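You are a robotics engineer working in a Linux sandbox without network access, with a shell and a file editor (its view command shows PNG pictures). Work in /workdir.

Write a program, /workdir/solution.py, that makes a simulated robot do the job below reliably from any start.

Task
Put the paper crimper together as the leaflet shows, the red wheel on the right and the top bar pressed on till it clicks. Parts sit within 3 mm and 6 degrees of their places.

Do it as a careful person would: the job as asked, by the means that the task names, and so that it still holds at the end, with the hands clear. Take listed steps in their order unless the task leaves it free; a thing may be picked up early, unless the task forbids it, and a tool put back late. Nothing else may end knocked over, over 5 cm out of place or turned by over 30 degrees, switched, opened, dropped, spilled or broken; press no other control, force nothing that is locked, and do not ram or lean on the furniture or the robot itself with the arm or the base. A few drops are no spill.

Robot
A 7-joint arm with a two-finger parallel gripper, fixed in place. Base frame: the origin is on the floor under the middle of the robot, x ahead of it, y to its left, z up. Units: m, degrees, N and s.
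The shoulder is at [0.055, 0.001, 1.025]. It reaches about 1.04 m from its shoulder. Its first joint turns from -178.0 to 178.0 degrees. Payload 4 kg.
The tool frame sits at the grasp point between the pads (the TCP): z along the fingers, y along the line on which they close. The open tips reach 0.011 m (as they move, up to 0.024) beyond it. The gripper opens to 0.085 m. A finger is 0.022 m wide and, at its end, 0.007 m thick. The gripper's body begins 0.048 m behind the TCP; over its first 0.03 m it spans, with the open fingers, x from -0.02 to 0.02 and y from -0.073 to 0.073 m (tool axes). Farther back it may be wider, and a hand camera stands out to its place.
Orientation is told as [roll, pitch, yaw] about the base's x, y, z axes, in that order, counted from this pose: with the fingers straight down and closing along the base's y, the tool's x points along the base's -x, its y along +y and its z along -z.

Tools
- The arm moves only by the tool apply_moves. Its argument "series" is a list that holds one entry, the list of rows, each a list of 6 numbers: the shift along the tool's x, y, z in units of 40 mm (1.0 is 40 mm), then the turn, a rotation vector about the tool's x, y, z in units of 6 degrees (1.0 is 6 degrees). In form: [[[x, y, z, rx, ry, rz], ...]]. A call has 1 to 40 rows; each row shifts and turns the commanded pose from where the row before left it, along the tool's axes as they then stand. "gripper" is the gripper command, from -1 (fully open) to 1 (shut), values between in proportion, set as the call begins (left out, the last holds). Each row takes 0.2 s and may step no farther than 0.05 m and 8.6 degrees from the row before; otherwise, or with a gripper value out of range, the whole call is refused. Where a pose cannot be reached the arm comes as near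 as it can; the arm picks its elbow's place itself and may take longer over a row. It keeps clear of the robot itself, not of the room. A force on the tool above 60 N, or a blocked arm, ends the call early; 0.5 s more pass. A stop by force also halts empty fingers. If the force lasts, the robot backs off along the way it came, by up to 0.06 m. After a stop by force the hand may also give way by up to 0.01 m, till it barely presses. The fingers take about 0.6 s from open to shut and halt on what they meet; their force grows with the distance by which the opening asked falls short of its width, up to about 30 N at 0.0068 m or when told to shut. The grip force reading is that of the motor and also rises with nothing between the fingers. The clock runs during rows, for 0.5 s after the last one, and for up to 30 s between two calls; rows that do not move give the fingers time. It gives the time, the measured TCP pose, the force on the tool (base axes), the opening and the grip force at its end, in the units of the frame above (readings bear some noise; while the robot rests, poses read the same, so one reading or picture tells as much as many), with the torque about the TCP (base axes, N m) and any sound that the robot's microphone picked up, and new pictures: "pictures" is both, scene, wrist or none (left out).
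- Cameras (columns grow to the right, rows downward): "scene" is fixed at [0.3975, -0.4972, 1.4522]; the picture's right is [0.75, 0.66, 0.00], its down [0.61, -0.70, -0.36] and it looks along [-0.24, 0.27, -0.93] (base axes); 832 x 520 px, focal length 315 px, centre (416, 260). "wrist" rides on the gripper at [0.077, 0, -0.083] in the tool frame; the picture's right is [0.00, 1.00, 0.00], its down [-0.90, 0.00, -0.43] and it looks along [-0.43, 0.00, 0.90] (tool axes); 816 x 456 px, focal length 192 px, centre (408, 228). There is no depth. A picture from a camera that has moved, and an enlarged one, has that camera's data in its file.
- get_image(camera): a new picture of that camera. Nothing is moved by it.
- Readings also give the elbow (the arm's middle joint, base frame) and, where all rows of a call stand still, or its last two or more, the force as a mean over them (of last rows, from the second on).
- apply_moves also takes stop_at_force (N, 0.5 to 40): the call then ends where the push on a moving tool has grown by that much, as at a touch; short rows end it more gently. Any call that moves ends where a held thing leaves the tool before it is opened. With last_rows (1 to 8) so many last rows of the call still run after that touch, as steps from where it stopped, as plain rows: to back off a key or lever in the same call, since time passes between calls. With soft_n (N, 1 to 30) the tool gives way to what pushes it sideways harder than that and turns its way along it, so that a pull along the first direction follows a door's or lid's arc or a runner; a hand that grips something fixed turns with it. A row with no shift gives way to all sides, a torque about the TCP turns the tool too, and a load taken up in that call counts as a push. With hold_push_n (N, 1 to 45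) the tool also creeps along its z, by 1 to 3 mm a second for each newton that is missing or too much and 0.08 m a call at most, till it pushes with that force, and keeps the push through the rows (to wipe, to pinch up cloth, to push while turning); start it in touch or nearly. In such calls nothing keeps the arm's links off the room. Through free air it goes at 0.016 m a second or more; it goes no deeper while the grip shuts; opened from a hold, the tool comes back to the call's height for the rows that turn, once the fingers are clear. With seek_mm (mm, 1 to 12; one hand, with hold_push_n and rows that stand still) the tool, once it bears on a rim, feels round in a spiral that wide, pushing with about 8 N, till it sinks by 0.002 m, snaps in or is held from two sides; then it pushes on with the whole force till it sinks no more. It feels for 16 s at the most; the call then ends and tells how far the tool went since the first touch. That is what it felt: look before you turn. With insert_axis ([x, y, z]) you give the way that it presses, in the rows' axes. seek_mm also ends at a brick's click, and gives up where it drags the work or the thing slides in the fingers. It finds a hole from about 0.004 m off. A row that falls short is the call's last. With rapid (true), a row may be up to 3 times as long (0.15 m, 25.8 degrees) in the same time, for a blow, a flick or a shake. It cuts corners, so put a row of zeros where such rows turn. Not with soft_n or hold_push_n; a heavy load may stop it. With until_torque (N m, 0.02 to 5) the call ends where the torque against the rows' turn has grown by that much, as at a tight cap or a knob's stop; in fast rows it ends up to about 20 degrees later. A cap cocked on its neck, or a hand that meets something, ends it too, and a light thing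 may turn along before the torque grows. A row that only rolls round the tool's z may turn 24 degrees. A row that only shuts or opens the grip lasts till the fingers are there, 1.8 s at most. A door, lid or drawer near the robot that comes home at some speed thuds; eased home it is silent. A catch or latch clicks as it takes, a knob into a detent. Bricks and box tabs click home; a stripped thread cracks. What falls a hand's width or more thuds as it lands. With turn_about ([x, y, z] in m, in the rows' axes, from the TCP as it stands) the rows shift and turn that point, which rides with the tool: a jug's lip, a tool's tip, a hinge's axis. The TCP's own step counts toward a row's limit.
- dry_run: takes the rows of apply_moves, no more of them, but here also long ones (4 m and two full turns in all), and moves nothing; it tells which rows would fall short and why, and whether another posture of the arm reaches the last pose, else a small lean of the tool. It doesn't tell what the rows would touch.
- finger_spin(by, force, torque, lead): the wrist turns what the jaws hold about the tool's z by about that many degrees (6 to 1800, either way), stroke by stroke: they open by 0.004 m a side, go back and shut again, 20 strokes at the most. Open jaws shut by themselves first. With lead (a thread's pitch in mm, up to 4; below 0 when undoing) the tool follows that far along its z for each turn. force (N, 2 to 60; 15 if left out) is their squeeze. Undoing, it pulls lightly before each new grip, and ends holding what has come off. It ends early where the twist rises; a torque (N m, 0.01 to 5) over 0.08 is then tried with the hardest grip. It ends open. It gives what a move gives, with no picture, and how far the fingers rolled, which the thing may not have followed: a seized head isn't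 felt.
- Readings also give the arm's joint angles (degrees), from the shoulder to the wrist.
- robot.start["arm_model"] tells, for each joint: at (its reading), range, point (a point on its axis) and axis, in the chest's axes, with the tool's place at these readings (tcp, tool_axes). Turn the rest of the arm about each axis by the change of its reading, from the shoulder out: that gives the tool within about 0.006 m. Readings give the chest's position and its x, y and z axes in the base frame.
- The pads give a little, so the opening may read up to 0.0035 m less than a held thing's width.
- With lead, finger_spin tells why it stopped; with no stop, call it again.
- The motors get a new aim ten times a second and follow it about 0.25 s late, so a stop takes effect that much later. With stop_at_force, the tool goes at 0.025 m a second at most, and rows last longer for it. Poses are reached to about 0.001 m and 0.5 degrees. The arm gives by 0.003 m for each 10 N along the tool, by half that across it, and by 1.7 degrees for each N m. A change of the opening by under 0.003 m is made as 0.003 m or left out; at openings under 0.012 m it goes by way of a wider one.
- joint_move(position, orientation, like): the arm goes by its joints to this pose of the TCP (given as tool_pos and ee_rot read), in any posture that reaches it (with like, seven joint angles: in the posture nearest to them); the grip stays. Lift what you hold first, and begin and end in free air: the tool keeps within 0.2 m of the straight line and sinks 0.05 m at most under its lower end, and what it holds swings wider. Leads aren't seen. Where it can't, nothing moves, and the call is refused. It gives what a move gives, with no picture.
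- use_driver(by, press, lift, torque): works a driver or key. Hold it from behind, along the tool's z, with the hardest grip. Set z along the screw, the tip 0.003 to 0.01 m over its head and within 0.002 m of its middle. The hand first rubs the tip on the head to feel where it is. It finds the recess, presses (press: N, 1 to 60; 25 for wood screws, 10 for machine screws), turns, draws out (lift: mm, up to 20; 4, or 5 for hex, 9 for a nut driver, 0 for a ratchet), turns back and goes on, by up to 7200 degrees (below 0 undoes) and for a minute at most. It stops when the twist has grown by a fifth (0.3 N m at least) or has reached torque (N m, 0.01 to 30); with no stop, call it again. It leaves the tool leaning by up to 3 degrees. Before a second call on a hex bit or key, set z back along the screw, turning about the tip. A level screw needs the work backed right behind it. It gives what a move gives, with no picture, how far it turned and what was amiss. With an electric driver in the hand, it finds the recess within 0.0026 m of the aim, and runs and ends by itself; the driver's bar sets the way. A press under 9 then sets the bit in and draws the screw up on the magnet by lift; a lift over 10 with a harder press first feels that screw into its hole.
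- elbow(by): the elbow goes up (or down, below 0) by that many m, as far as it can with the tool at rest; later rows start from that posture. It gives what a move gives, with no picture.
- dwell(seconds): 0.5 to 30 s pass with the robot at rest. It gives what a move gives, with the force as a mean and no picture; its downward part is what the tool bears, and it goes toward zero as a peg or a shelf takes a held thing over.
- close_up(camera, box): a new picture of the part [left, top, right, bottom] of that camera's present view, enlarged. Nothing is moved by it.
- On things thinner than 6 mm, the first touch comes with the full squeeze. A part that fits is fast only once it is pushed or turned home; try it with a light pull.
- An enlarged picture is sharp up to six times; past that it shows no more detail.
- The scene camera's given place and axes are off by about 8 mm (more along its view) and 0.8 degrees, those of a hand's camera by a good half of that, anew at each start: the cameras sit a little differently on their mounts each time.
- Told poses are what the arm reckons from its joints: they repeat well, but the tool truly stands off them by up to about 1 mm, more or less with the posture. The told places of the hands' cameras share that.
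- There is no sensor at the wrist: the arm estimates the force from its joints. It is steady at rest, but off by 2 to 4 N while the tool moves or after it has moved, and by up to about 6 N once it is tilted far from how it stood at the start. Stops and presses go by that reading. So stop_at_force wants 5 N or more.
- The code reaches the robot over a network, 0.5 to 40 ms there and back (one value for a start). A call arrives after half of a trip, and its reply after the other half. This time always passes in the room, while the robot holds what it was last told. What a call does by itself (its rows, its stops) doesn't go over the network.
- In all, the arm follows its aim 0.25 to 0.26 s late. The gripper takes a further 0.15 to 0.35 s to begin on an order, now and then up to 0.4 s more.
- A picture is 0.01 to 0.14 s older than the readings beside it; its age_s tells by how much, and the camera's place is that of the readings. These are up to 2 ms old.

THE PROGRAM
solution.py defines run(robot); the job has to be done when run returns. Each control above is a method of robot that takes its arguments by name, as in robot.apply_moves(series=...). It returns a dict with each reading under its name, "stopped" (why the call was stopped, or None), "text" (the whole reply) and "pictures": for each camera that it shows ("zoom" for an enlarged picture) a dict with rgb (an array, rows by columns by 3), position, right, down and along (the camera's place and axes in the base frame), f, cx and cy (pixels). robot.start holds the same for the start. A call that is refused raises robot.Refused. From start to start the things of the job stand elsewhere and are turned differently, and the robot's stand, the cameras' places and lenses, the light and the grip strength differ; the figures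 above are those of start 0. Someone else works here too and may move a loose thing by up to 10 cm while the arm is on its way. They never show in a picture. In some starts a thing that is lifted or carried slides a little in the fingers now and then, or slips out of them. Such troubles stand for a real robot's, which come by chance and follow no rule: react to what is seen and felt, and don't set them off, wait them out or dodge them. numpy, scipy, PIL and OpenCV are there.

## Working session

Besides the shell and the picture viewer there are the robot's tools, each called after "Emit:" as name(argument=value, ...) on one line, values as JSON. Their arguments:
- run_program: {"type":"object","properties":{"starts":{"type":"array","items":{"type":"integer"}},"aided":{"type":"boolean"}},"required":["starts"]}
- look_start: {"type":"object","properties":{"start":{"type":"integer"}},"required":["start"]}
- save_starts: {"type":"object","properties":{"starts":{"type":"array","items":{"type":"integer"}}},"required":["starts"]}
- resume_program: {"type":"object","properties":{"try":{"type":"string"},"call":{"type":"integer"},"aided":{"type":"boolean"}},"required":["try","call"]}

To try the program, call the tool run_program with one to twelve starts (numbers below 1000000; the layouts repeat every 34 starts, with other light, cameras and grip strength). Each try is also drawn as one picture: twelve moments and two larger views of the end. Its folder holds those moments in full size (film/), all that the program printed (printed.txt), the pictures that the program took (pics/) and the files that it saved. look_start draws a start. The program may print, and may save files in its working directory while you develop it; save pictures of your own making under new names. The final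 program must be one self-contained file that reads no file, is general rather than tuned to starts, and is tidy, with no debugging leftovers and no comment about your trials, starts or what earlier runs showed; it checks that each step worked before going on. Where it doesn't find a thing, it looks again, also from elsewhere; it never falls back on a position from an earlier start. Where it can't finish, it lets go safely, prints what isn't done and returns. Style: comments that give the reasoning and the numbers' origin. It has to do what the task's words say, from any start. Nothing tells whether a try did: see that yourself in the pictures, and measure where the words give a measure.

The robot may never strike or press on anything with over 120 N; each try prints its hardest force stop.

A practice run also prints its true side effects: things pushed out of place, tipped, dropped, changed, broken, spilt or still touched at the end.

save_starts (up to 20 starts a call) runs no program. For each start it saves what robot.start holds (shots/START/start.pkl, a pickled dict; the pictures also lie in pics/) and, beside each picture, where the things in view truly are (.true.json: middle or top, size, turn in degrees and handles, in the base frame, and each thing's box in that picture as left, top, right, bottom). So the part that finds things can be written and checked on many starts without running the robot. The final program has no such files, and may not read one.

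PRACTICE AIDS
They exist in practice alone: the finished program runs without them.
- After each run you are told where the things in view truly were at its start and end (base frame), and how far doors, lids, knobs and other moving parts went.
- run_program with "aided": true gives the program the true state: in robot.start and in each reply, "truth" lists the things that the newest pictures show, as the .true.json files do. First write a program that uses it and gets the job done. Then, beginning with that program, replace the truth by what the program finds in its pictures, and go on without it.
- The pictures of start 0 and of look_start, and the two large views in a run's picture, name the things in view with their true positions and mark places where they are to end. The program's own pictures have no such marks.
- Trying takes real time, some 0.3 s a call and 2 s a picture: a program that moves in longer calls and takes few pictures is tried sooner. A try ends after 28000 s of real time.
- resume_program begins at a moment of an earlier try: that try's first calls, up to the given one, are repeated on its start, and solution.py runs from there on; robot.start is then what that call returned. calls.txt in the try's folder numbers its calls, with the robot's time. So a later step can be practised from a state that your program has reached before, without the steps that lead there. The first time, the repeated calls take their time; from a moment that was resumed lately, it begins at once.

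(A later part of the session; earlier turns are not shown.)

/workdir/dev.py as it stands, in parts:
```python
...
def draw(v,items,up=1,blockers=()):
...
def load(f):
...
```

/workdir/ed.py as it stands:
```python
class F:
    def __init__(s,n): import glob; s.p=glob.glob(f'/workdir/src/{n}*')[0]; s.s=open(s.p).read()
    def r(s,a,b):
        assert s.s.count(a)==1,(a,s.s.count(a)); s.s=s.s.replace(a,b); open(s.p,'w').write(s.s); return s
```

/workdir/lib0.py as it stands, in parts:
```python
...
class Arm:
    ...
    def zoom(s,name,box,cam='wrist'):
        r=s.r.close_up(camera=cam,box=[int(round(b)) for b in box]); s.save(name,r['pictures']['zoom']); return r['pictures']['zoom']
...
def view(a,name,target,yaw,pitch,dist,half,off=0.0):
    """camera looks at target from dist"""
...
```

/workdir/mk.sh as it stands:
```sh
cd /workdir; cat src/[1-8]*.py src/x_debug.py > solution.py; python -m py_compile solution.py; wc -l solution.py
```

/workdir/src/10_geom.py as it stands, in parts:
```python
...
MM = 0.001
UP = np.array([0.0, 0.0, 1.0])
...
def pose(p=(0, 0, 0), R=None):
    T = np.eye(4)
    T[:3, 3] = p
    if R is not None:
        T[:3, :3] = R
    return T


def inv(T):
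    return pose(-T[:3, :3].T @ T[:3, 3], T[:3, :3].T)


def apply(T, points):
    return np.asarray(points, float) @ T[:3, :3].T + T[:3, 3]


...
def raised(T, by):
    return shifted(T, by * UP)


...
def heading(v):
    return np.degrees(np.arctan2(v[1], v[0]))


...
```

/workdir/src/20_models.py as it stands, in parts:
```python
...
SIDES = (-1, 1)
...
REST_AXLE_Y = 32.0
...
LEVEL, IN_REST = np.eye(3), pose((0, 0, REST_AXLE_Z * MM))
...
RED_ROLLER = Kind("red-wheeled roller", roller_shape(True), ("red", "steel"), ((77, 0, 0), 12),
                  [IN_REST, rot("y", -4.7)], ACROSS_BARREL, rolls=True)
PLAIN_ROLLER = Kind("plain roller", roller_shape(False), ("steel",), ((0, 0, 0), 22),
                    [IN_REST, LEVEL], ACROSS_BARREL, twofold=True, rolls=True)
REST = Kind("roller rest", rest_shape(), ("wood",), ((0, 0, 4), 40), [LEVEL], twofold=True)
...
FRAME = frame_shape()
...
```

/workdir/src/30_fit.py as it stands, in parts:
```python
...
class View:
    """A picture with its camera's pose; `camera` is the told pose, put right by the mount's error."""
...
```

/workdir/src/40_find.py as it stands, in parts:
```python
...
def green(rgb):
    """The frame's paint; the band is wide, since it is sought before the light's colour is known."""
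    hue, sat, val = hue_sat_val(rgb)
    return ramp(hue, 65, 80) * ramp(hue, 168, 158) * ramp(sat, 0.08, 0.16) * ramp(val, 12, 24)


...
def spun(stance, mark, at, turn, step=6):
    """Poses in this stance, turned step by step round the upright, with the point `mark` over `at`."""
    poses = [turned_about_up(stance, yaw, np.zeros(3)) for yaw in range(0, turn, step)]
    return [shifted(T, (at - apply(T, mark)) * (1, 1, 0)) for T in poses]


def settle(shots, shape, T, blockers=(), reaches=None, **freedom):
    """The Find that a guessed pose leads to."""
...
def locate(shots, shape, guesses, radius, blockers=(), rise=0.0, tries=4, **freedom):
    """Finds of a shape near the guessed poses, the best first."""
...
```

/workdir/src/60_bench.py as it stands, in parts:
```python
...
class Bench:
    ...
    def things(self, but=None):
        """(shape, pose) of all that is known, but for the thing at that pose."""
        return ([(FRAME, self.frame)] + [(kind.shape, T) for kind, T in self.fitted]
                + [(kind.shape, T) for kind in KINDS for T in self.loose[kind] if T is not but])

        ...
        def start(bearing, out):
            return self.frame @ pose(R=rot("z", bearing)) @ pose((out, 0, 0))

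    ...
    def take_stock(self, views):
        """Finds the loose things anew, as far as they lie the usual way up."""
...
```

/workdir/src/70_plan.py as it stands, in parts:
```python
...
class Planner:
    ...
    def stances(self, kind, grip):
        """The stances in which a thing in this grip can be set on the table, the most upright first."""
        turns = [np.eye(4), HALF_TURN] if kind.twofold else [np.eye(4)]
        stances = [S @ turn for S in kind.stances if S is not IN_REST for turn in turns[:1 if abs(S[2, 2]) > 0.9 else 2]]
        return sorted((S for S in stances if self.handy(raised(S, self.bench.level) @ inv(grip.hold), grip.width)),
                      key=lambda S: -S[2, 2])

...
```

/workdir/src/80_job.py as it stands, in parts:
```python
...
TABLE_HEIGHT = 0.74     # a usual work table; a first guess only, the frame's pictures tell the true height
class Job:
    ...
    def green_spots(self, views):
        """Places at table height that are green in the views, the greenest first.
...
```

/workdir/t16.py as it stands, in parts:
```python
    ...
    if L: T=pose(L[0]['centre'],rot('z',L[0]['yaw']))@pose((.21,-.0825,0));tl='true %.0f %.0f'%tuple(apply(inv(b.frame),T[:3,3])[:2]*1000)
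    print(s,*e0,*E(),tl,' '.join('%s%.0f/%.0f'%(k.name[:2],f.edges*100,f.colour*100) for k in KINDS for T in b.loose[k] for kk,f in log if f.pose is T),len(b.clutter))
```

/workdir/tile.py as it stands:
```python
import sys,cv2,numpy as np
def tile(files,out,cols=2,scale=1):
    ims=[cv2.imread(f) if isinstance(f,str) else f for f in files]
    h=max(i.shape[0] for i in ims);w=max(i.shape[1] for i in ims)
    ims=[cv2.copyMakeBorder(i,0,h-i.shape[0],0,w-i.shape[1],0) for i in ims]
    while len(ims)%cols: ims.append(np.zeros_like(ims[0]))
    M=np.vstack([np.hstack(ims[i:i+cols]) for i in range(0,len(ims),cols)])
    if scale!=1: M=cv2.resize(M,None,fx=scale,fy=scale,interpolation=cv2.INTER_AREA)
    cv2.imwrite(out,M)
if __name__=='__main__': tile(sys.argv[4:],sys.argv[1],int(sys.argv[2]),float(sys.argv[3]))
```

View /workdir/v/a.png

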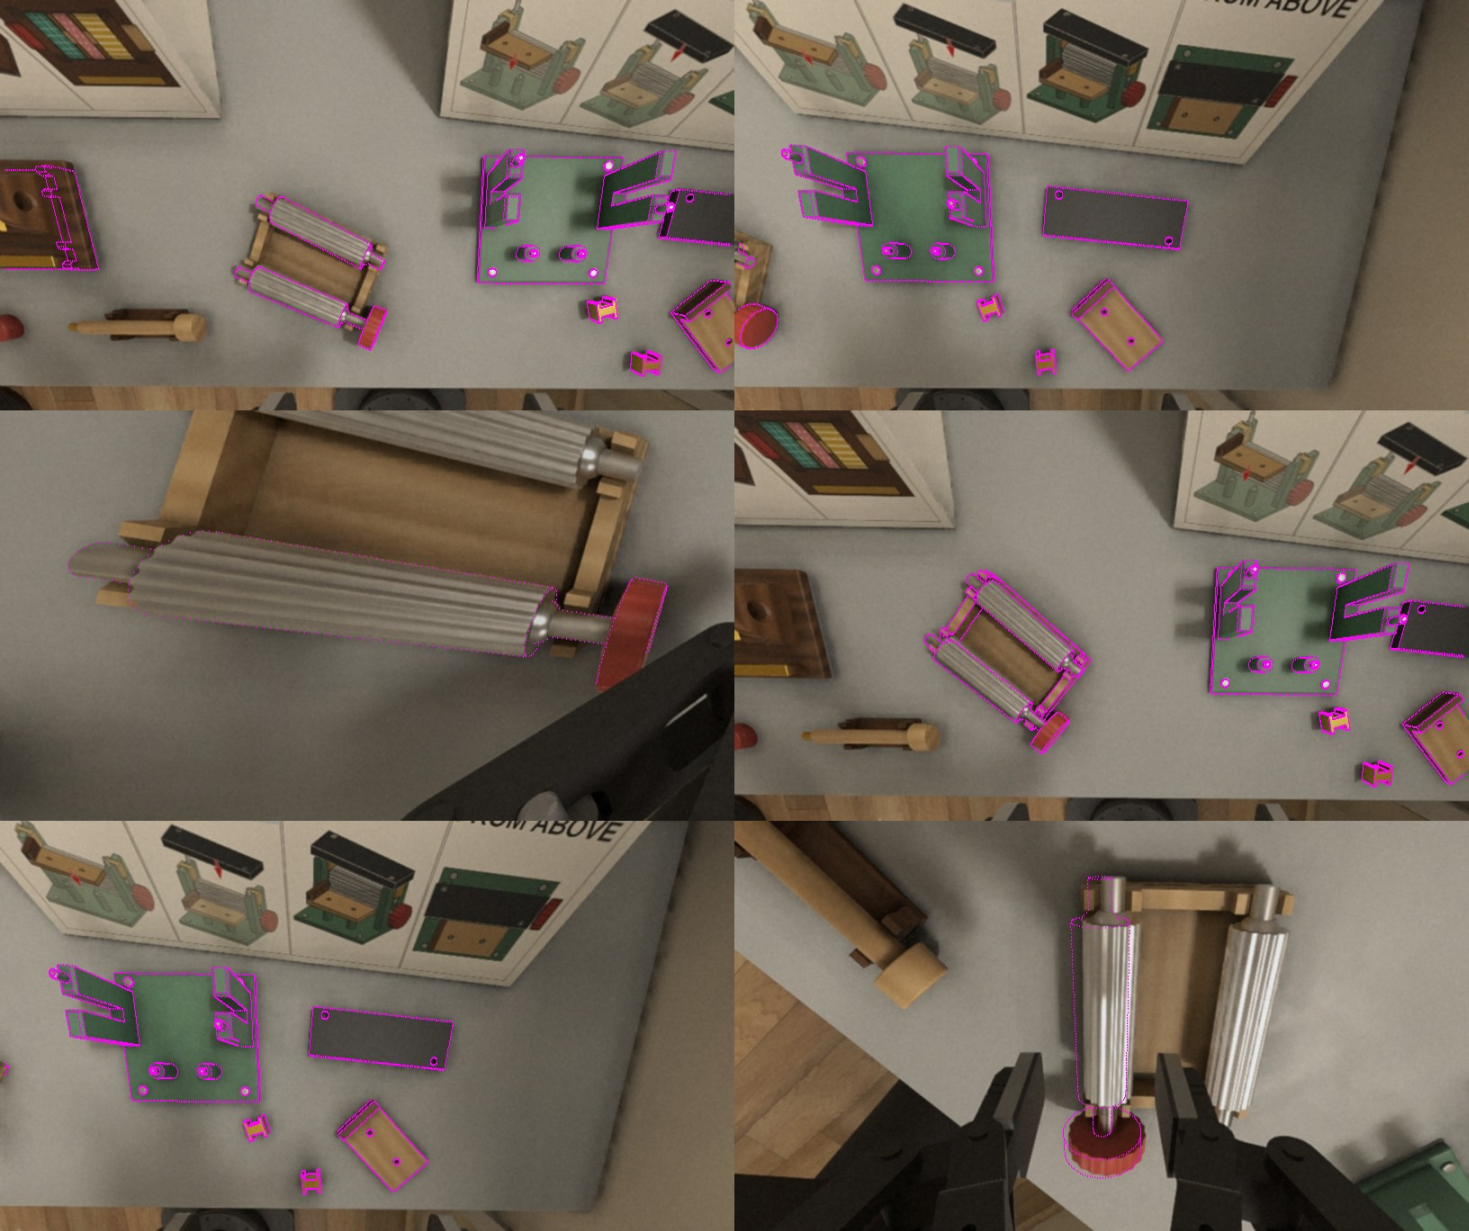

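```bash
cd /workdir; python - <<'E'
from ed import F
F('60').r('''        stance = raised(kind.stances[0], self.level)
        for peak in''','''        stance = raised(kind.stances[0], self.level)
        if kind is REST:
            # Rollers hide most of the rest's edges, but they tell where it stands: wood in the right place is enough.
            for T, side in itertools.product(self.loose[RED_ROLLER] + self.loose[PLAIN_ROLLER], SIDES):
                find = settle([(view, colour)], kind.shape, T @ pose((0, side * REST_AXLE_Y * MM, 0)) @ inv(IN_REST),
                              self.things(), slide=0.003, spin=3)
                if find.colour > 0.7 and find.seen > 0.3:
                    yield find._replace(merit=find.merit + 0.5)
        for peak in''')
F('70').r('''        for bearing in range(0, 360, 15):
''','''        # What lies in something else would drag that along.
        for bearing in range(0, 360, 15) if room > -3 * MM else ():
''')
F('80').r('''            bench.take_stock(views)
            if kind in self.fallen or (len''','''            # After setbacks, more views make it likelier that something new is learnt.
            if len(views) < min(self.setbacks, 6):
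                continue
            bench.take_stock(views)
            if kind in self.fallen or (len''').r('''        why = "no try got it in"
''','''        why, self.setbacks = "no try got it in", 0
''').r('''                why = setback
''','''                why = setback
                self.setbacks += 1
''').r('''        self.missed = [] ''','''        self.setbacks = 0           # in the present step
        self.missed = [] ''')
E
export OMP_NUM_THREADS=1; sed -i 's/print(s,\*e0,\*E(),tl,/print(s,[rel(b,T) for T in b.loose[REST]],/' t16.py; (python t16.py runs/018_* > /tmp/a.txt &  python t16.py runs/016_* > /tmp/b.txt; wait); cat /tmp/a.txt /tmp/b.txt; sh mk.sh
```

```text
10 ['[-227.4 -65.3 -0.3|-0.0 -0.0 -173.8]'] re59/88 pl66/94 ro74/97 fe95/97 be92/82 be98/74 to86/100 956
12 ['[-230.8 -60.7 0.1|0.0 0.0 -24.1]'] re67/84 pl65/88 ro75/92 fe88/95 be94/64 be92/66 to72/100 932
14 ['[-209.3 -96.9 -0.4|0.0 -0.0 -147.7]'] re81/90 pl78/94 ro71/96 fe91/97 be93/68 be88/73 to100/98 912
15 ['[-216.7 -27.8 -0.7|-0.0 0.0 -168.0]'] re66/94 pl80/95 ro76/94 fe97/95 be98/68 be89/70 to60/99 924
16 ['[-186.7 -8.5 0.4|-0.0 -0.0 -168.6]'] re63/88 pl65/96 ro76/88 fe83/96 be81/75 be74/70 to84/100 904
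17 ['[-225.5 -108.2 -0.3|0.0 0.0 -160.4]'] re72/90 pl56/92 ro66/94 fe75/95 be91/67 be82/74 to87/100 928
18 ['[-188.5 -96.6 -0.2|0.0 0.0 12.4]'] re74/92 pl64/96 ro74/92 fe90/96 be81/75 be82/72 to83/99 908
19 ['[-250.5 -57.8 -0.2|-0.0 0.0 -4.5]'] re47/79 pl80/87 ro73/95 fe87/94 be83/73 be85/65 to76/100 960
20 ['[-177.6 -85.1 0.1|-0.0 -0.0 164.2]'] re60/92 pl70/93 ro75/89 fe73/95 be89/74 be87/65 to83/99 932
21 ['[-233.4 -97.8 -0.1|0.0 -0.0 168.0]'] re75/89 pl75/92 ro79/93 fe88/97 be91/69 be88/73 to93/99 736
28 ['[-152.0 -90.8 -0.2|-0.0 0.0 -177.9]'] re68/86 pl75/96 ro66/95 fe95/95 be96/84 be95/70 to100/99 956
9 ['[-215.0 -76.2 -0.2|0.0 -0.0 -152.3]'] re83/90 pl61/96 ro68/92 fe76/96 be96/77 be93/54 to92/98 1004
1 ['[-237.7 -34.8 0.0|-0.0 -0.0 149.6]'] re75/90 pl76/92 ro67/92 fe98/97 be95/76 be82/51 to90/100 524
11 ['[-222.9 -20.3 -0.0|0.0 0.0 19.7]'] re63/90 pl53/92 ro66/88 fe81/94 be92/80 be83/75 to79/100 488
13 ['[-134.8 -90.2 0.7|-0.0 -0.0 149.1]'] re51/89 pl70/89 ro74/87 fe77/96 be93/75 be92/75 to73/100 404
23 ['[-231.1 -21.0 -0.2|0.0 0.0 17.4]'] re69/92 pl52/95 ro73/90 fe90/95 be98/68 be92/77 to97/100 496
25 ['[-254.2 -6.9 -0.3|-0.0 0.0 -10.3]'] re62/87 pl77/93 ro66/93 fe80/95 be89/70 be82/67 to54/100 540
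28 ['[-152.1 -90.8 -0.4|-0.0 0.0 -177.8]'] re61/90 pl75/93 ro65/94 fe96/96 be96/86 be96/73 to97/100 532
3 ['[-226.2 -83.5 -0.3|-0.0 -0.0 165.8]'] re71/90 pl75/88 ro78/93 fe85/96 be100/71 be86/78 to59/100 192
5 ['[-213.0 -80.2 0.1|-0.0 -0.0 172.6]'] re64/88 pl64/88 ro71/93 fe84/94 be84/84 be66/67 to82/100 508
6 ['[-130.1 -93.9 -0.1|0.0 0.0 -2.9]'] re64/86 pl74/93 ro71/94 fe77/95 be99/67 be77/74 to82/99 516
8 ['[-233.5 -21.4 0.2|-0.0 0.0 -10.4]'] re67/90 pl79/92 ro67/94 fe87/97 be87/80 be79/62 to95/98 532
9 ['[-214.8 -77.2 -0.4|-0.0 0.0 27.7]'] re73/91 pl60/95 ro67/92 fe77/96 be97/78 be91/60 to93/98 544
2058 solution.py
```

Emit:
run_program(starts=[22,24,26,27,29,30,31,32,33,20,12,7], aided=true)

```text
start 22: the program ran to its end; ended at 82 s after 41 calls; force stops 6, the hardest at 65 N; side effects: none; picture: runs/019_start22/film.png
truly, at the start (base frame, m): red-wheeled roller middle [0.373, 0.432, 0.767], turned 110.0 degrees; plain fluted roller middle [0.406, 0.488, 0.767], turned 92.0 degrees; bearing block middle [0.509, 0.335, 0.752], turned 31.0 degrees; bearing block middle [0.484, 0.488, 0.752], turned -128.0 degrees; feed plate middle [0.572, 0.228, 0.75], turned 58.0 degrees; top bar middle [0.709, 0.239, 0.746], turned -30.0 degrees
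truly, at the end (base frame, m): red-wheeled roller middle [0.373, 0.432, 0.767], turned 110.0 degrees; plain fluted roller middle [0.406, 0.488, 0.767], turned 92.0 degrees; bearing block middle [0.509, 0.335, 0.752], turned 31.0 degrees; bearing block middle [0.484, 0.488, 0.752], turned -128.0 degrees; feed plate middle [0.572, 0.228, 0.75], turned 58.0 degrees; top bar middle [0.709, 0.239, 0.746], turned -30.0 degrees; teal mailer left inner wall middle [-0.257, -0.557, 0.741], turned to -0.0 degrees (shut 90.0, open 0.0); teal mailer left wall top middle [-0.282, -0.582, 0.741], turned to -0.0 degrees (shut 90.0, open 0.0); teal mailer left front ear middle [-0.378, -0.559, 0.741], turned to -0.0 degrees (shut 90.0, open 0.0); teal mailer left outer wall middle [-0.308, -0.608, 0.741], turned to -0.0 degrees (shut 90.0, open 0.0); teal mailer left back ear middle [-0.259, -0.677, 0.741], turned to 0.0 degrees (shut 90.0, open 0.0); teal mailer front wall middle [-0.454, -0.634, 0.741], turned to 0.0 degrees (shut 90.0, open 0.0); teal mailer middle [-0.395, -0.694, 0.741], turned -135.0 degrees; teal mailer back wall middle [-0.334, -0.755, 0.741], turned to -0.0 degrees (shut 90.0, open 0.0); teal mailer left lid wing middle [-0.204, -0.741, 0.741], turned to 0.0 degrees (shut 90.0, open 0.0); teal mailer lid middle [-0.275, -0.814, 0.741], turned to -0.0 degrees (shut 90.0, open 0.0)
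truly, parts that move: door turns from 0 (shut) to 100 (open) degrees: -0 at the start, -0 to -0 on the way, -0 at the end; door lever turns from 0 (shut) to 40 (open) degrees: -0 at the start, -0 to -0 on the way, -0 at the end; teal mailer left inner wall turns from 90 (shut) to 0 (open) degrees: -0 at the start, -0 to -0 on the way, -0 at the end; teal mailer left wall top turns from 90 (shut) to 0 (open) degrees: -0 at the start, -0 to -0 on the way, -0 at the end; teal mailer left outer wall turns from 90 (shut) to 0 (open) degrees: -0 at the start, -0 to -0 on the way, -0 at the end; teal mailer left back ear turns from 90 (shut) to 0 (open) degrees: 0 at the start, 0 to 0 on the way, 0 at the end; teal mailer left front ear turns from 90 (shut) to 0 (open) degrees: -0 at the start, -0 to -0 on the way, -0 at the end; teal mailer left lid wing turns from 90 (shut) to 0 (open) degrees: 0 at the start, 0 to 0 on the way, 0 at the end
Not finished: the green frame is not to be seen. Not fitted: red-wheeled roller, plain roller, bearing block, bearing block, feed plate, top bar.
 []

start 24: the program ran to its end; ended at 323 s after 156 calls; force stops 0; side effects: none; picture: runs/019_start24/film.png
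truly, at the start (base frame, m): red-wheeled roller middle [0.353, 0.393, 0.767], turned 109.0 degrees; plain fluted roller middle [0.387, 0.448, 0.767], turned 91.0 degrees; bearing block middle [0.512, 0.18, 0.752], turned -176.0 degrees; bearing block middle [0.429, 0.53, 0.752], turned -158.0 degrees; feed plate middle [0.547, 0.276, 0.75], turned 16.0 degrees; top bar middle [0.686, 0.177, 0.746], turned 107.0 degrees; roller rest middle [0.366, 0.424, 0.754], turned -41.0 degrees
truly, at the end (base frame, m): red-wheeled roller middle [0.532, 0.39, 0.774], turned 45.0 degrees; bearing block middle [0.485, 0.437, 0.815], turned 135.0 degrees; feed plate middle [0.491, 0.363, 0.788], turned -45.0 degrees; top bar middle [0.525, 0.397, 0.834], turned 135.0 degrees; crimper leaflet middle [0.634, 0.505, 0.88], turned -45.0 degrees; roller rest middle [0.366, 0.424, 0.754], turned -41.0 degrees; spindle middle [0.142, 0.603, 0.764], turned -45.0 degrees
The crimper is put together, and the top bar has clicked.
me down round the part; stopped on the way; id(feed  1.0) ['thud', 'snap']

start 26: the program ran to its end; ended at 213 s after 115 calls; force stops 0; side effects: none; picture: runs/019_start26/film.png
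truly, at the start (base frame, m): red-wheeled roller middle [0.306, 0.527, 0.767], turned 80.0 degrees; plain fluted roller middle [0.363, 0.559, 0.767], turned 62.0 degrees; bearing block middle [0.42, 0.421, 0.752], turned -171.0 degrees; bearing block middle [0.613, 0.367, 0.752], turned 8.0 degrees; feed plate middle [0.585, 0.245, 0.75], turned -148.0 degrees; top bar middle [0.759, 0.303, 0.746], turned 142.0 degrees
truly, at the end (base frame, m): feed plate middle [0.491, 0.434, 0.788], turned -45.0 degrees; top bar middle [0.525, 0.468, 0.834], turned -45.0 degrees; crimper leaflet middle [0.582, 0.629, 0.88], turned -44.0 degrees; roller rest middle [0.333, 0.548, 0.754], turned -70.0 degrees; spindle middle [0.142, 0.674, 0.764], turned -45.0 degrees
The crimper is put together, and the top bar has clicked.
 ['snap']

start 27: the program ran to its end; ended at 247 s after 131 calls; force stops 0; side effects: none; picture: runs/019_start27/film.png
truly, at the start (base frame, m): red-wheeled roller middle [0.343, 0.447, 0.767], turned 120.0 degrees; plain fluted roller middle [0.365, 0.508, 0.767], turned 103.0 degrees; bearing block middle [0.663, 0.266, 0.752], turned 6.0 degrees; bearing block middle [0.497, 0.419, 0.752], turned -39.0 degrees; feed plate middle [0.539, 0.195, 0.75], turned 155.0 degrees; top bar middle [0.676, 0.177, 0.746], turned -43.0 degrees; crimper leaflet middle [0.677, 0.462, 0.88], turned -45.0 degrees; roller rest middle [0.35, 0.48, 0.754], turned -29.0 degrees
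truly, at the end (base frame, m): red-wheeled roller middle [0.567, 0.355, 0.774], turned 45.0 degrees; plain fluted roller middle [0.56, 0.362, 0.798], turned 45.0 degrees; feed plate middle [0.527, 0.328, 0.788], turned -45.0 degrees; top bar middle [0.56, 0.362, 0.834], turned -45.0 degrees; crimper leaflet middle [0.677, 0.462, 0.88], turned -45.0 degrees; roller rest middle [0.35, 0.481, 0.754], turned -29.0 degrees; spindle middle [0.178, 0.568, 0.764], turned -45.0 degrees
The crimper is put together, and the top bar has clicked.
aside(beari) ['snap']

start 29: the program ran to its end; ended at 601 s after 251 calls; force stops 0; side effects: none; picture: runs/019_start29/film.png
truly, at the start (base frame, m): red-wheeled roller middle [0.377, 0.404, 0.767], turned -135.0 degrees; plain fluted roller middle [0.41, 0.46, 0.767], turned -130.0 degrees; bearing block middle [0.468, 0.526, 0.752], turned 157.0 degrees; bearing block middle [0.448, 0.316, 0.752], turned -62.0 degrees; feed plate middle [0.57, 0.267, 0.75], turned -24.0 degrees; top bar middle [0.649, 0.31, 0.746], turned 127.0 degrees; roller rest middle [0.39, 0.436, 0.754], turned -40.0 degrees
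truly, at the end (base frame, m): red-wheeled roller middle [0.568, 0.424, 0.774], turned 45.0 degrees; bearing block middle [0.52, 0.472, 0.815], turned 135.0 degrees; feed plate middle [0.527, 0.399, 0.788], turned -45.0 degrees; top bar middle [0.56, 0.433, 0.834], turned -45.0 degrees; crimper leaflet middle [0.681, 0.515, 0.88], turned -47.0 degrees; roller rest middle [0.39, 0.437, 0.754], turned -40.0 degrees; spindle middle [0.178, 0.639, 0.764], turned -45.0 degrees
The crimper is put together, and the top bar has clicked.
aside(top b) x2; he part was not lifted x3; id(beari 1.0) x2; id(beari 0.0) x3; aside(beari) x3; me down round the part; stopped on the way; feel ['snap']

start 30: the program ran to its end; ended at 369 s after 187 calls; force stops 0; side effects: none; picture: runs/019_start30/film.png
truly, at the start (base frame, m): red-wheeled roller middle [0.257, 0.497, 0.767], turned 73.0 degrees; plain fluted roller middle [0.316, 0.522, 0.767], turned 55.0 degrees; bearing block middle [0.558, 0.127, 0.752], turned 14.0 degrees; bearing block middle [0.4, 0.309, 0.752], turned 14.0 degrees; feed plate middle [0.525, 0.329, 0.75], turned 45.0 degrees; top bar middle [0.598, 0.219, 0.746], turned -85.0 degrees; spindle middle [0.107, 0.639, 0.764], turned -45.0 degrees; roller rest middle [0.285, 0.514, 0.754], turned -76.0 degrees
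truly, at the end (base frame, m): bearing block middle [0.45, 0.472, 0.815], turned -45.0 degrees; feed plate middle [0.455, 0.399, 0.788], turned -45.0 degrees; top bar middle [0.489, 0.433, 0.834], turned -45.0 degrees; crimper leaflet middle [0.596, 0.539, 0.88], turned -45.0 degrees; roller rest middle [0.285, 0.514, 0.754], turned -76.0 degrees; spindle middle [0.107, 0.639, 0.764], turned -45.0 degrees
The crimper is put together, and the top bar has clicked.
aside(feed ) x3; slid(feed ); stopped on the way; id(feed  1.0) x2; he part was not lifted; slid(top b) ['snap']

start 31: the program ran to its end; ended at 249 s after 131 calls; force stops 0; side effects: none; picture: runs/019_start31/film.png
truly, at the start (base frame, m): red-wheeled roller middle [0.285, 0.599, 0.767], turned 141.0 degrees; plain fluted roller middle [0.284, 0.664, 0.767], turned 123.0 degrees; bearing block middle [0.384, 0.371, 0.752], turned 58.0 degrees; bearing block middle [0.343, 0.47, 0.752], turned 97.0 degrees; feed plate middle [0.524, 0.281, 0.75], turned -127.0 degrees; top bar middle [0.576, 0.372, 0.746], turned -43.0 degrees
truly, at the end (base frame, m): red-wheeled roller middle [0.496, 0.496, 0.774], turned 45.0 degrees; feed plate middle [0.456, 0.469, 0.788], turned -45.0 degrees; top bar middle [0.489, 0.503, 0.834], turned 135.0 degrees; crimper leaflet middle [0.607, 0.58, 0.88], turned -46.0 degrees; roller rest middle [0.279, 0.633, 0.754], turned -9.0 degrees; spindle middle [0.107, 0.709, 0.764], turned -45.0 degrees
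The crimper is put together, and the top bar has clicked.
aside(top b) ['snap']

start 32: the program ran to its end; ended at 332 s after 155 calls; force stops 0; side effects: none; picture: runs/019_start32/film.png
truly, at the start (base frame, m): red-wheeled roller middle [0.262, 0.535, 0.767], turned 99.0 degrees; plain fluted roller middle [0.304, 0.584, 0.767], turned 81.0 degrees; bearing block middle [0.445, 0.556, 0.752], turned -12.0 degrees; bearing block middle [0.639, 0.298, 0.752], turned 138.0 degrees; feed plate middle [0.651, 0.195, 0.75], turned -13.0 degrees; top bar middle [0.521, 0.326, 0.746], turned -134.0 degrees; spindle middle [0.142, 0.674, 0.764], turned -45.0 degrees; roller rest middle [0.28, 0.564, 0.754], turned -50.0 degrees; spindle rest middle [0.146, 0.67, 0.752], turned -45.0 degrees
truly, at the end (base frame, m): bearing block middle [0.485, 0.508, 0.815], turned -45.0 degrees; feed plate middle [0.491, 0.435, 0.788], turned -45.0 degrees; top bar middle [0.525, 0.468, 0.834], turned -45.0 degrees; crimper leaflet middle [0.659, 0.515, 0.88], turned -48.0 degrees; roller rest middle [0.279, 0.563, 0.754], turned -50.0 degrees; spindle middle [0.142, 0.674, 0.764], turned -45.0 degrees
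The crimper is put together, and the top bar has clicked.
me down round the part; stopped on the way; id(beari 1.0) ['snap']

start 33: the program ran to its end; ended at 314 s after 145 calls; force stops 0; side effects: none; picture: runs/019_start33/film.png
truly, at the start (base frame, m): red-wheeled roller middle [0.294, 0.568, 0.767], turned 119.0 degrees; plain fluted roller middle [0.318, 0.629, 0.767], turned 101.0 degrees; bearing block middle [0.393, 0.515, 0.752], turned -20.0 degrees; bearing block middle [0.411, 0.44, 0.752], turned -33.0 degrees; feed plate middle [0.487, 0.311, 0.75], turned -19.0 degrees; top bar middle [0.628, 0.371, 0.746], turned -52.0 degrees; roller rest middle [0.301, 0.601, 0.754], turned -31.0 degrees; spindle middle [0.142, 0.674, 0.764], turned -45.0 degrees; spindle rest middle [0.147, 0.67, 0.752], turned -45.0 degrees; crimper leaflet middle [0.615, 0.593, 0.88], turned -46.0 degrees
truly, at the end (base frame, m): red-wheeled roller middle [0.533, 0.446, 0.791], turned 61.0 degrees; plain fluted roller middle [0.574, 0.501, 0.752], turned -135.0 degrees; bearing block middle [0.485, 0.508, 0.781], turned -45.0 degrees; feed plate middle [0.492, 0.435, 0.79], turned -45.0 degrees; top bar middle [0.525, 0.468, 0.834], turned 135.0 degrees; crimper leaflet middle [0.615, 0.593, 0.88], turned -46.0 degrees; roller rest middle [0.301, 0.6, 0.754], turned -30.0 degrees; spindle middle [0.142, 0.674, 0.764], turned -45.0 degrees
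The crimper is put together, and the top bar has clicked.
feel; the part is gone; me down round the part; id(top b 1.0) ['snap']

start 20: the program ran to its end; ended at 262 s after 130 calls; force stops 0; side effects: none; picture: runs/019_start20/film.png
truly, at the start (base frame, m): red-wheeled roller middle [0.473, -0.352, 0.767], turned -1.0 degrees; plain fluted roller middle [0.514, -0.402, 0.767], turned -19.0 degrees; bearing block middle [0.503, -0.499, 0.752], turned 115.0 degrees; bearing block middle [0.566, -0.441, 0.752], turned -46.0 degrees; feed plate middle [0.226, -0.594, 0.75], turned 125.0 degrees; top bar middle [0.324, -0.653, 0.746], turned -125.0 degrees; roller rest middle [0.498, -0.374, 0.754], turned -151.0 degrees; crimper leaflet middle [0.538, -0.663, 0.88], turned -133.0 degrees
truly, at the end (base frame, m): red-wheeled roller middle [0.426, -0.567, 0.774], turned 135.0 degrees; plain fluted roller middle [0.433, -0.56, 0.798], turned 135.0 degrees; feed plate middle [0.399, -0.526, 0.788], turned -135.0 degrees; top bar middle [0.433, -0.56, 0.834], turned 45.0 degrees; crimper leaflet middle [0.538, -0.663, 0.88], turned -133.0 degrees; roller rest middle [0.498, -0.374, 0.754], turned -151.0 degrees; spindle middle [0.639, -0.177, 0.764], turned -135.0 degrees
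The crimper is put together, and the top bar has clicked.
aside(top b) ['snap']

start 12: the program ran to its end; ended at 207 s after 115 calls; force stops 0; side effects: none; picture: runs/019_start12/film.png
truly, at the start (base frame, m): red-wheeled roller middle [0.327, 0.389, 0.767], turned 81.0 degrees; plain fluted roller middle [0.383, 0.422, 0.767], turned 63.0 degrees; bearing block middle [0.533, 0.173, 0.752], turned 151.0 degrees; bearing block middle [0.531, 0.092, 0.752], turned 141.0 degrees; feed plate middle [0.612, 0.064, 0.75], turned -91.0 degrees; top bar middle [0.682, 0.147, 0.746], turned 130.0 degrees
truly, at the end (base frame, m): red-wheeled roller middle [0.568, 0.283, 0.774], turned 45.0 degrees; plain fluted roller middle [0.56, 0.292, 0.798], turned -135.0 degrees; feed plate middle [0.527, 0.257, 0.788], turned -45.0 degrees; top bar middle [0.56, 0.291, 0.834], turned 135.0 degrees; crimper leaflet middle [0.732, 0.31, 0.88], turned -50.0 degrees; roller rest middle [0.354, 0.411, 0.754], turned -69.0 degrees; spindle middle [0.178, 0.497, 0.764], turned -45.0 degrees
The crimper is put together, and the top bar has clicked.
 ['snap']

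start 7: the program ran to its end; ended at 449 s after 185 calls; force stops 0; side effects: none; picture: runs/019_start7/film.png
truly, at the start (base frame, m): red-wheeled roller middle [0.439, 0.472, 0.767], turned 131.0 degrees; plain fluted roller middle [0.449, 0.536, 0.767], turned 113.0 degrees; bearing block middle [0.336, 0.433, 0.752], turned -19.0 degrees; bearing block middle [0.598, 0.259, 0.752], turned 2.0 degrees; feed plate middle [0.704, 0.106, 0.75], turned -11.0 degrees; top bar middle [0.732, 0.23, 0.746], turned 146.0 degrees; spindle middle [0.248, 0.568, 0.764], turned -45.0 degrees; spindle rest middle [0.253, 0.564, 0.752], turned -45.0 degrees
truly, at the end (base frame, m): red-wheeled roller middle [0.639, 0.354, 0.774], turned 45.0 degrees; bearing block middle [0.591, 0.401, 0.815], turned -45.0 degrees; feed plate middle [0.597, 0.328, 0.788], turned -45.0 degrees; top bar middle [0.631, 0.362, 0.834], turned 135.0 degrees; crimper leaflet middle [0.741, 0.47, 0.88], turned -45.0 degrees; roller rest middle [0.439, 0.506, 0.754], turned -19.0 degrees; spindle middle [0.248, 0.568, 0.764], turned -45.0 degrees
The crimper is put together, and the top bar has clicked.
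he part was not lifted; id(beari 1.0) x3; id(beari 0.0) x2; stopped on the way; feel; unseated(beari); the part does not sit ['thud', 'snap']
```

```bash
cd /workdir; cut -c1-200 runs/019_start22/log.txt | head -20; cut -c1-260 runs/019_start22/calls.txt | head -14; ls runs/019_start22/pics | head -30 | tr '\n' ' '
```

```text
[8s c1]   move None [482.1 318.2 1049.7|0.0 0.2 -143.0] gap 85.3 F [0.3, 1.4, -0.5] j [37 31  0 64  0 85  0]   
[10s c2]   move None [588.0 283.0 1049.9|-0.3 0.0 -151.9] gap 85.3 F [-1.2, 1.0, 0.3] j [ 35  43  19  43 -13  96   6]   
[14s c3]   move None [452.3 210.8 1050.5|0.1 0.1 -151.8] gap 85.3 F [0.3, 1.7, 0.7] j [ 18  20 -15  82   5  78  -4]   
[18s c3]   move None [426.6 -168.0 1040.0|-24.2 -12.1 -156.9] gap 85.3 F [0.1, 0.5, 1.7] j [-30  33  -1  68  -6 105  49] the force on the tool passed its limit at 60 N (the readings  
[23s c4]   move None [479.1 336.8 1050.1|0.0 0.0 -141.3] gap 85.3 F [0.6, 3.5, 0.0] j [38 32 -1 62  0 86  0]   
[26s c5]   move None [191.9 424.7 1050.1|0.1 0.0 -107.2] gap 85.3 F [0.7, 0.7, 0.6] j [ 63  20 -14  82   5  78  -4]   
[28s c5]   move None [513.9 317.5 1050.4|-0.1 0.1 -144.8] gap 85.3 F [-0.7, 1.8, -1.2] j [35 35  1 58 -1 88  1]   
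[37s c6]   move True [-142.9 392.3 1049.9|0.1 0.2 -62.3] gap 85.3 F [0.2, 1.3, -0.3] j [ 86  25 -47  82  18  81 -16]   
[37s c6]   move None [-142.9 392.3 1049.9|0.1 0.2 -62.3] gap 85.3 F [0.2, 1.3, -0.3] j [ 86  25 -47  82  18  81 -16]   
[48s c6]   move False [584.8 -132.1 1054.6|-1.1 4.9 166.7] gap 85.3 F [-0.5, 0.1, 1.2] j [-16  29  -1  67   0  80   1] stopped in row 13: the force on the tool passed its limit at  
[48s c6]   move None [584.8 -132.1 1054.6|-1.1 4.9 166.7] gap 85.3 F [-0.5, 0.1, 1.2] j [-16  29  -1  67   0  80   1] stopped in row 13: the force on the tool passed its limit at  
[51s c8]   move None [559.1 -185.3 1055.4|3.3 7.1 163.9] gap 85.3 F [0.0, 1.8, -0.6] j [-19  26  -1  72   3  75   2] the force on the tool passed its limit at 63 N (the readings  
[54s c8]   move None [505.3 -252.1 1057.1|8.7 11.6 158.5] gap 85.3 F [-1.1, -0.9, -1.6] j [-26  19  -2  83  10  66  -1] the force on the tool passed its limit at 63 N (the readings  
[56s c10]   move None [484.9 -123.8 1050.2|0.0 0.0 163.0] gap 85.3 F [-0.1, 0.5, -0.6] j [-26  19 -14  83   5  78  -5]   
[58s c10]   move None [459.0 -261.8 1054.9|0.7 2.3 146.9] gap 85.3 F [-0.9, 4.6, 0.1] j [-40  22 -10  78   5  78  -4] the force on the tool passed its limit at 60 N (the readings  
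[61s c11]   move None [431.9 -299.2 1055.7|3.5 6.2 143.9] gap 85.3 F [0.0, 0.9, -2.2] j [-42  19  -8  82   6  73  -3] the force on the tool passed its limit at 60 N (the readings  
[67s c13]   move None [484.3 297.3 1050.4|0.1 0.0 -145.3] gap 85.3 F [0.9, 1.4, 0.0] j [34 29 -2 67  1 84 -1]   
[74s c14]   move None [271.4 -384.5 1049.9|-0.3 0.0 118.2] gap 85.3 F [0.5, 2.6, -2.4] j [-70  19 -12  83   4  78  -4]   
[77s c14]   move None [-237.8 -543.6 1049.6|0.2 -0.1 61.1] gap 85.3 F [-0.4, 0.1, 0.7] j [-116   47   11   34   -8   99    3]   
[80s c16]   move None [-149.8 -581.5 1050.5|0.0 0.0 69.9] gap 85.3 F [-1.0, 0.4, 0.3] j [-107   47   10   34   -7   99    2]   
1 7.6 s joint_move
2 7.6 s close_up
3 10.3 s joint_move
4 10.3 s close_up
5 13.9 s joint_move
6 13.9 s get_image
7 17.8 s joint_move
8 17.8 s close_up
9 22.6 s joint_move
10 22.6 s close_up
11 25.5 s joint_move
12 25.5 s get_image
13 28.2 s joint_move
14 28.2 s close_up
000_scene.json 000_scene.png 000_wrist.json 000_wrist.png 003_zoom.json 003_zoom.png 005_zoom.json 005_zoom.png 008_wrist.json 008_wrist.png 010_zoom.json 010_zoom.png 013_zoom.json 013_zoom.png 015_wrist.json 015_wrist.png 018_zoom.json 018_zoom.png 022_wrist.json 022_wrist.png 027_zoom.json 027_zoom.png 030_zoom.json 030_zoom.png 032_zoom.json 032_zoom.png 034_wrist.json 034_wrist.png 037_zoom.json 037_zoom.png 
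```

View /workdir/runs/019_start22/film.png

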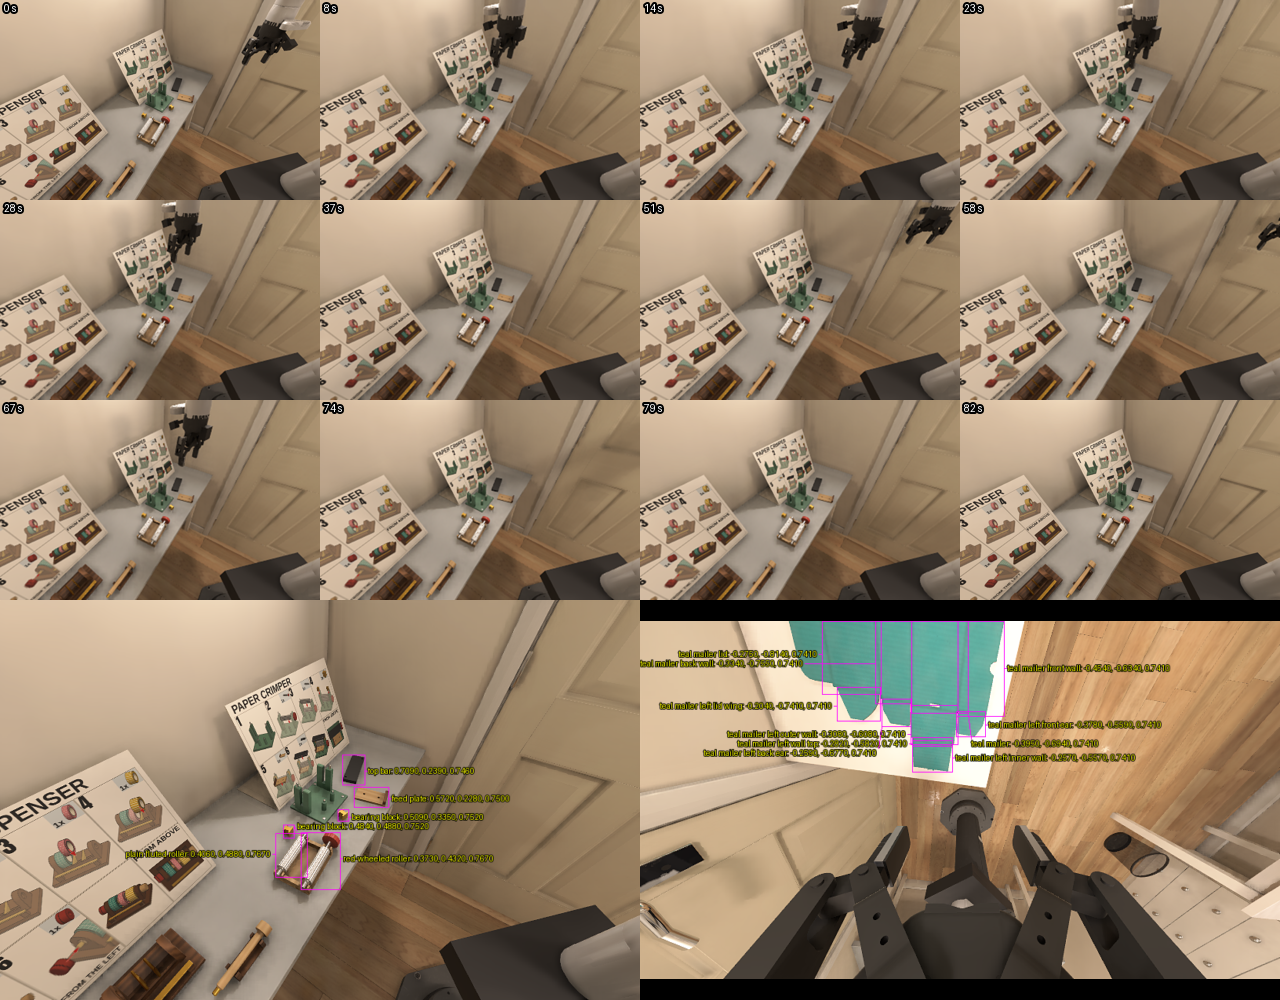

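```bash
cd /workdir; cat > t20.py <<'E'
exec(open('dev.py').read())
def pic(f):
    d=json.load(open(f+'.json'));d['rgb']=cv2.imread(f+'.png')[:,:,::-1];return d
import types
ims=[]
for run in sys.argv[1:]:
    s=int(run.split('start')[1]);st=pickle.load(open(f'shots/{s%34}/start.pkl','rb'));j=Job(types.SimpleNamespace(start=st))
    spot=j.green_spots([View(pic(run+'/pics/000_scene')),View(pic(run+'/pics/000_wrist'))])[0]
    p=pic(sorted(glob.glob(run+'/pics/*zoom.png'))[0][:-4]);w=View(p);view=View(p,np.zeros(6),w.told@inv(j.arm.camera_in_tool),0.085)
    paint, middle = green(view.rgb), FRAME.corners.mean(0);o=[]
    for radius in (0.08, 0.02):
        finds = locate([(view, paint)], FRAME, spun(pose(TABLE_HEIGHT * UP), middle, spot, 360), radius, sink=0.01)
        spot = apply(finds[0].pose, middle) if finds else spot
        o.append([(np.round(f[1:4],2),np.round(f.pose[:3,3]*1000),round(heading(f.pose[:3,0]))) for f in finds[:2]])
    print(s,o[0][0],o[1])
    ims+=[draw(view,[(FRAME,finds[0].pose)]),cv2.cvtColor((paint*255).astype(np.uint8),cv2.COLOR_GRAY2BGR)]
cv2.imwrite('v/a.png',np.hstack(ims[:2]))
E
OMP_NUM_THREADS=1 python t20.py runs/019_start22 runs/019_start2[4-9] runs/019_start3* runs/018_* | sed 's/array//g'
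```

```text
22 (([0.69, 0.18, 1.  ]), ([594., 396., 735.]), -44) [(([0.7 , 0.18, 1.  ]), ([594., 396., 735.]), -44), (([0.29, 0.17, 1.  ]), ([566., 366., 740.]), 133)]
24 (([0.63, 0.75, 1.  ]), ([522., 393., 737.]), -45) [(([0.63, 0.75, 1.  ]), ([522., 393., 737.]), -45), (([0.32, 0.72, 1.  ]), ([495., 365., 738.]), 135)]
26 (([0.65, 0.96, 1.  ]), ([528., 469., 746.]), -45) [(([0.66, 0.96, 1.  ]), ([528., 469., 746.]), -45), (([0.27, 0.92, 1.  ]), ([501., 441., 744.]), 134)]
27 (([0.65, 0.96, 1.  ]), ([561., 362., 743.]), -45) [(([0.66, 0.96, 1.  ]), ([561., 362., 743.]), -45), (([0.26, 0.92, 1.  ]), ([534., 333., 743.]), 134)]
29 (([0.62, 0.95, 1.  ]), ([563., 431., 743.]), -45) [(([0.55, 0.95, 1.  ]), ([563., 431., 742.]), -44), (([0.26, 0.92, 1.  ]), ([537., 404., 740.]), 136)]
30 (([0.73, 0.96, 1.  ]), ([488., 437., 747.]), -46) [(([0.75, 0.96, 1.  ]), ([488., 437., 747.]), -46), (([0.29, 0.92, 1.  ]), ([461., 411., 747.]), 133)]
31 (([0.68, 0.87, 1.  ]), ([486., 506., 741.]), -45) [(([0.69, 0.88, 1.  ]), ([486., 506., 740.]), -45), (([0.28, 0.85, 1.  ]), ([459., 479., 740.]), 134)]
32 (([0.54, 0.94, 1.  ]), ([525., 467., 740.]), -44) [(([0.67, 0.93, 1.  ]), ([525., 468., 741.]), -45), (([0.26, 0.91, 1.  ]), ([498., 441., 736.]), 133)]
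33 (([0.71, 0.97, 1.  ]), ([517., 464., 743.]), -45) [(([0.71, 0.97, 1.  ]), ([517., 464., 743.]), -45), (([0.21, 0.92, 1.  ]), ([491., 436., 741.]), 133)]
10 (([0.64, 0.95, 1.  ]), ([599., 398., 741.]), -46) [(([0.66, 0.94, 1.  ]), ([600., 398., 742.]), -46), (([0.26, 0.9 , 1.  ]), ([572., 370., 743.]), 133)]
12 (([0.44, 0.93, 1.  ]), ([560., 295., 730.]), -44) [(([0.58, 0.95, 1.  ]), ([559., 296., 729.]), -45), (([0.2 , 0.88, 1.  ]), ([533., 266., 735.]), 133)]
14 (([0.65, 0.96, 1.  ]), ([596., 402., 738.]), -45) [(([0.65, 0.96, 1.  ]), ([596., 402., 738.]), -45), (([0.22, 0.91, 1.  ]), ([570., 375., 741.]), 133)]
15 (([0.75, 0.93, 1.  ]), ([484., 433., 741.]), -45) [(([0.75, 0.93, 1.  ]), ([484., 433., 741.]), -45), (([0.25, 0.9 , 1.  ]), ([458., 406., 740.]), 133)]
16 (([0.34, 0.95, 1.  ]), ([565., 280., 742.]), -46) [(([0.59, 0.96, 1.  ]), ([566., 281., 742.]), -45), (([0.19, 0.92, 1.  ]), ([540., 254., 742.]), 133)]
17 (([0.35, 0.93, 1.  ]), ([563., 429., 737.]), -46) [(([0.45, 0.94, 1.  ]), ([563., 429., 736.]), -46), (([0.21, 0.88, 1.  ]), ([538., 400., 744.]), 132)]
18 (([0.59, 0.96, 1.  ]), ([554., 435., 741.]), -45) [(([0.65, 0.95, 1.  ]), ([554., 435., 742.]), -45), (([0.22, 0.9 , 1.  ]), ([528., 409., 744.]), 133)]
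19 (([0.65, 0.94, 1.  ]), ([594., 471., 738.]), -44) [(([0.65, 0.94, 1.  ]), ([594., 471., 738.]), -44), (([0.34, 0.9 , 1.  ]), ([567., 444., 740.]), 136)]
20 (([0.52, 0.95, 1.  ]), ([ 435., -562.,  744.]), -135) [(([0.58, 0.94, 1.  ]), ([ 434., -562.,  745.]), -134), (([0.23, 0.9 , 1.  ]), ([ 411., -532.,  742.]), 47)]
21 (([0.69, 0.92, 1.  ]), ([558., 503., 734.]), -45) [(([0.68, 0.92, 1.  ]), ([558., 503., 734.]), -45), (([0.26, 0.86, 1.  ]), ([533., 475., 740.]), 134)]
28 (([0.7 , 0.92, 1.  ]), ([599., 405., 745.]), -45) [(([0.67, 0.93, 1.  ]), ([599., 405., 744.]), -45), (([0.25, 0.88, 1.  ]), ([567., 384., 740.]), 137)]
9 (([0.63, 0.94, 1.  ]), ([636., 436., 738.]), -45) [(([0.61, 0.94, 1.  ]), ([636., 436., 738.]), -45), (([0.22, 0.89, 1.  ]), ([609., 408., 741.]), 132)]
```

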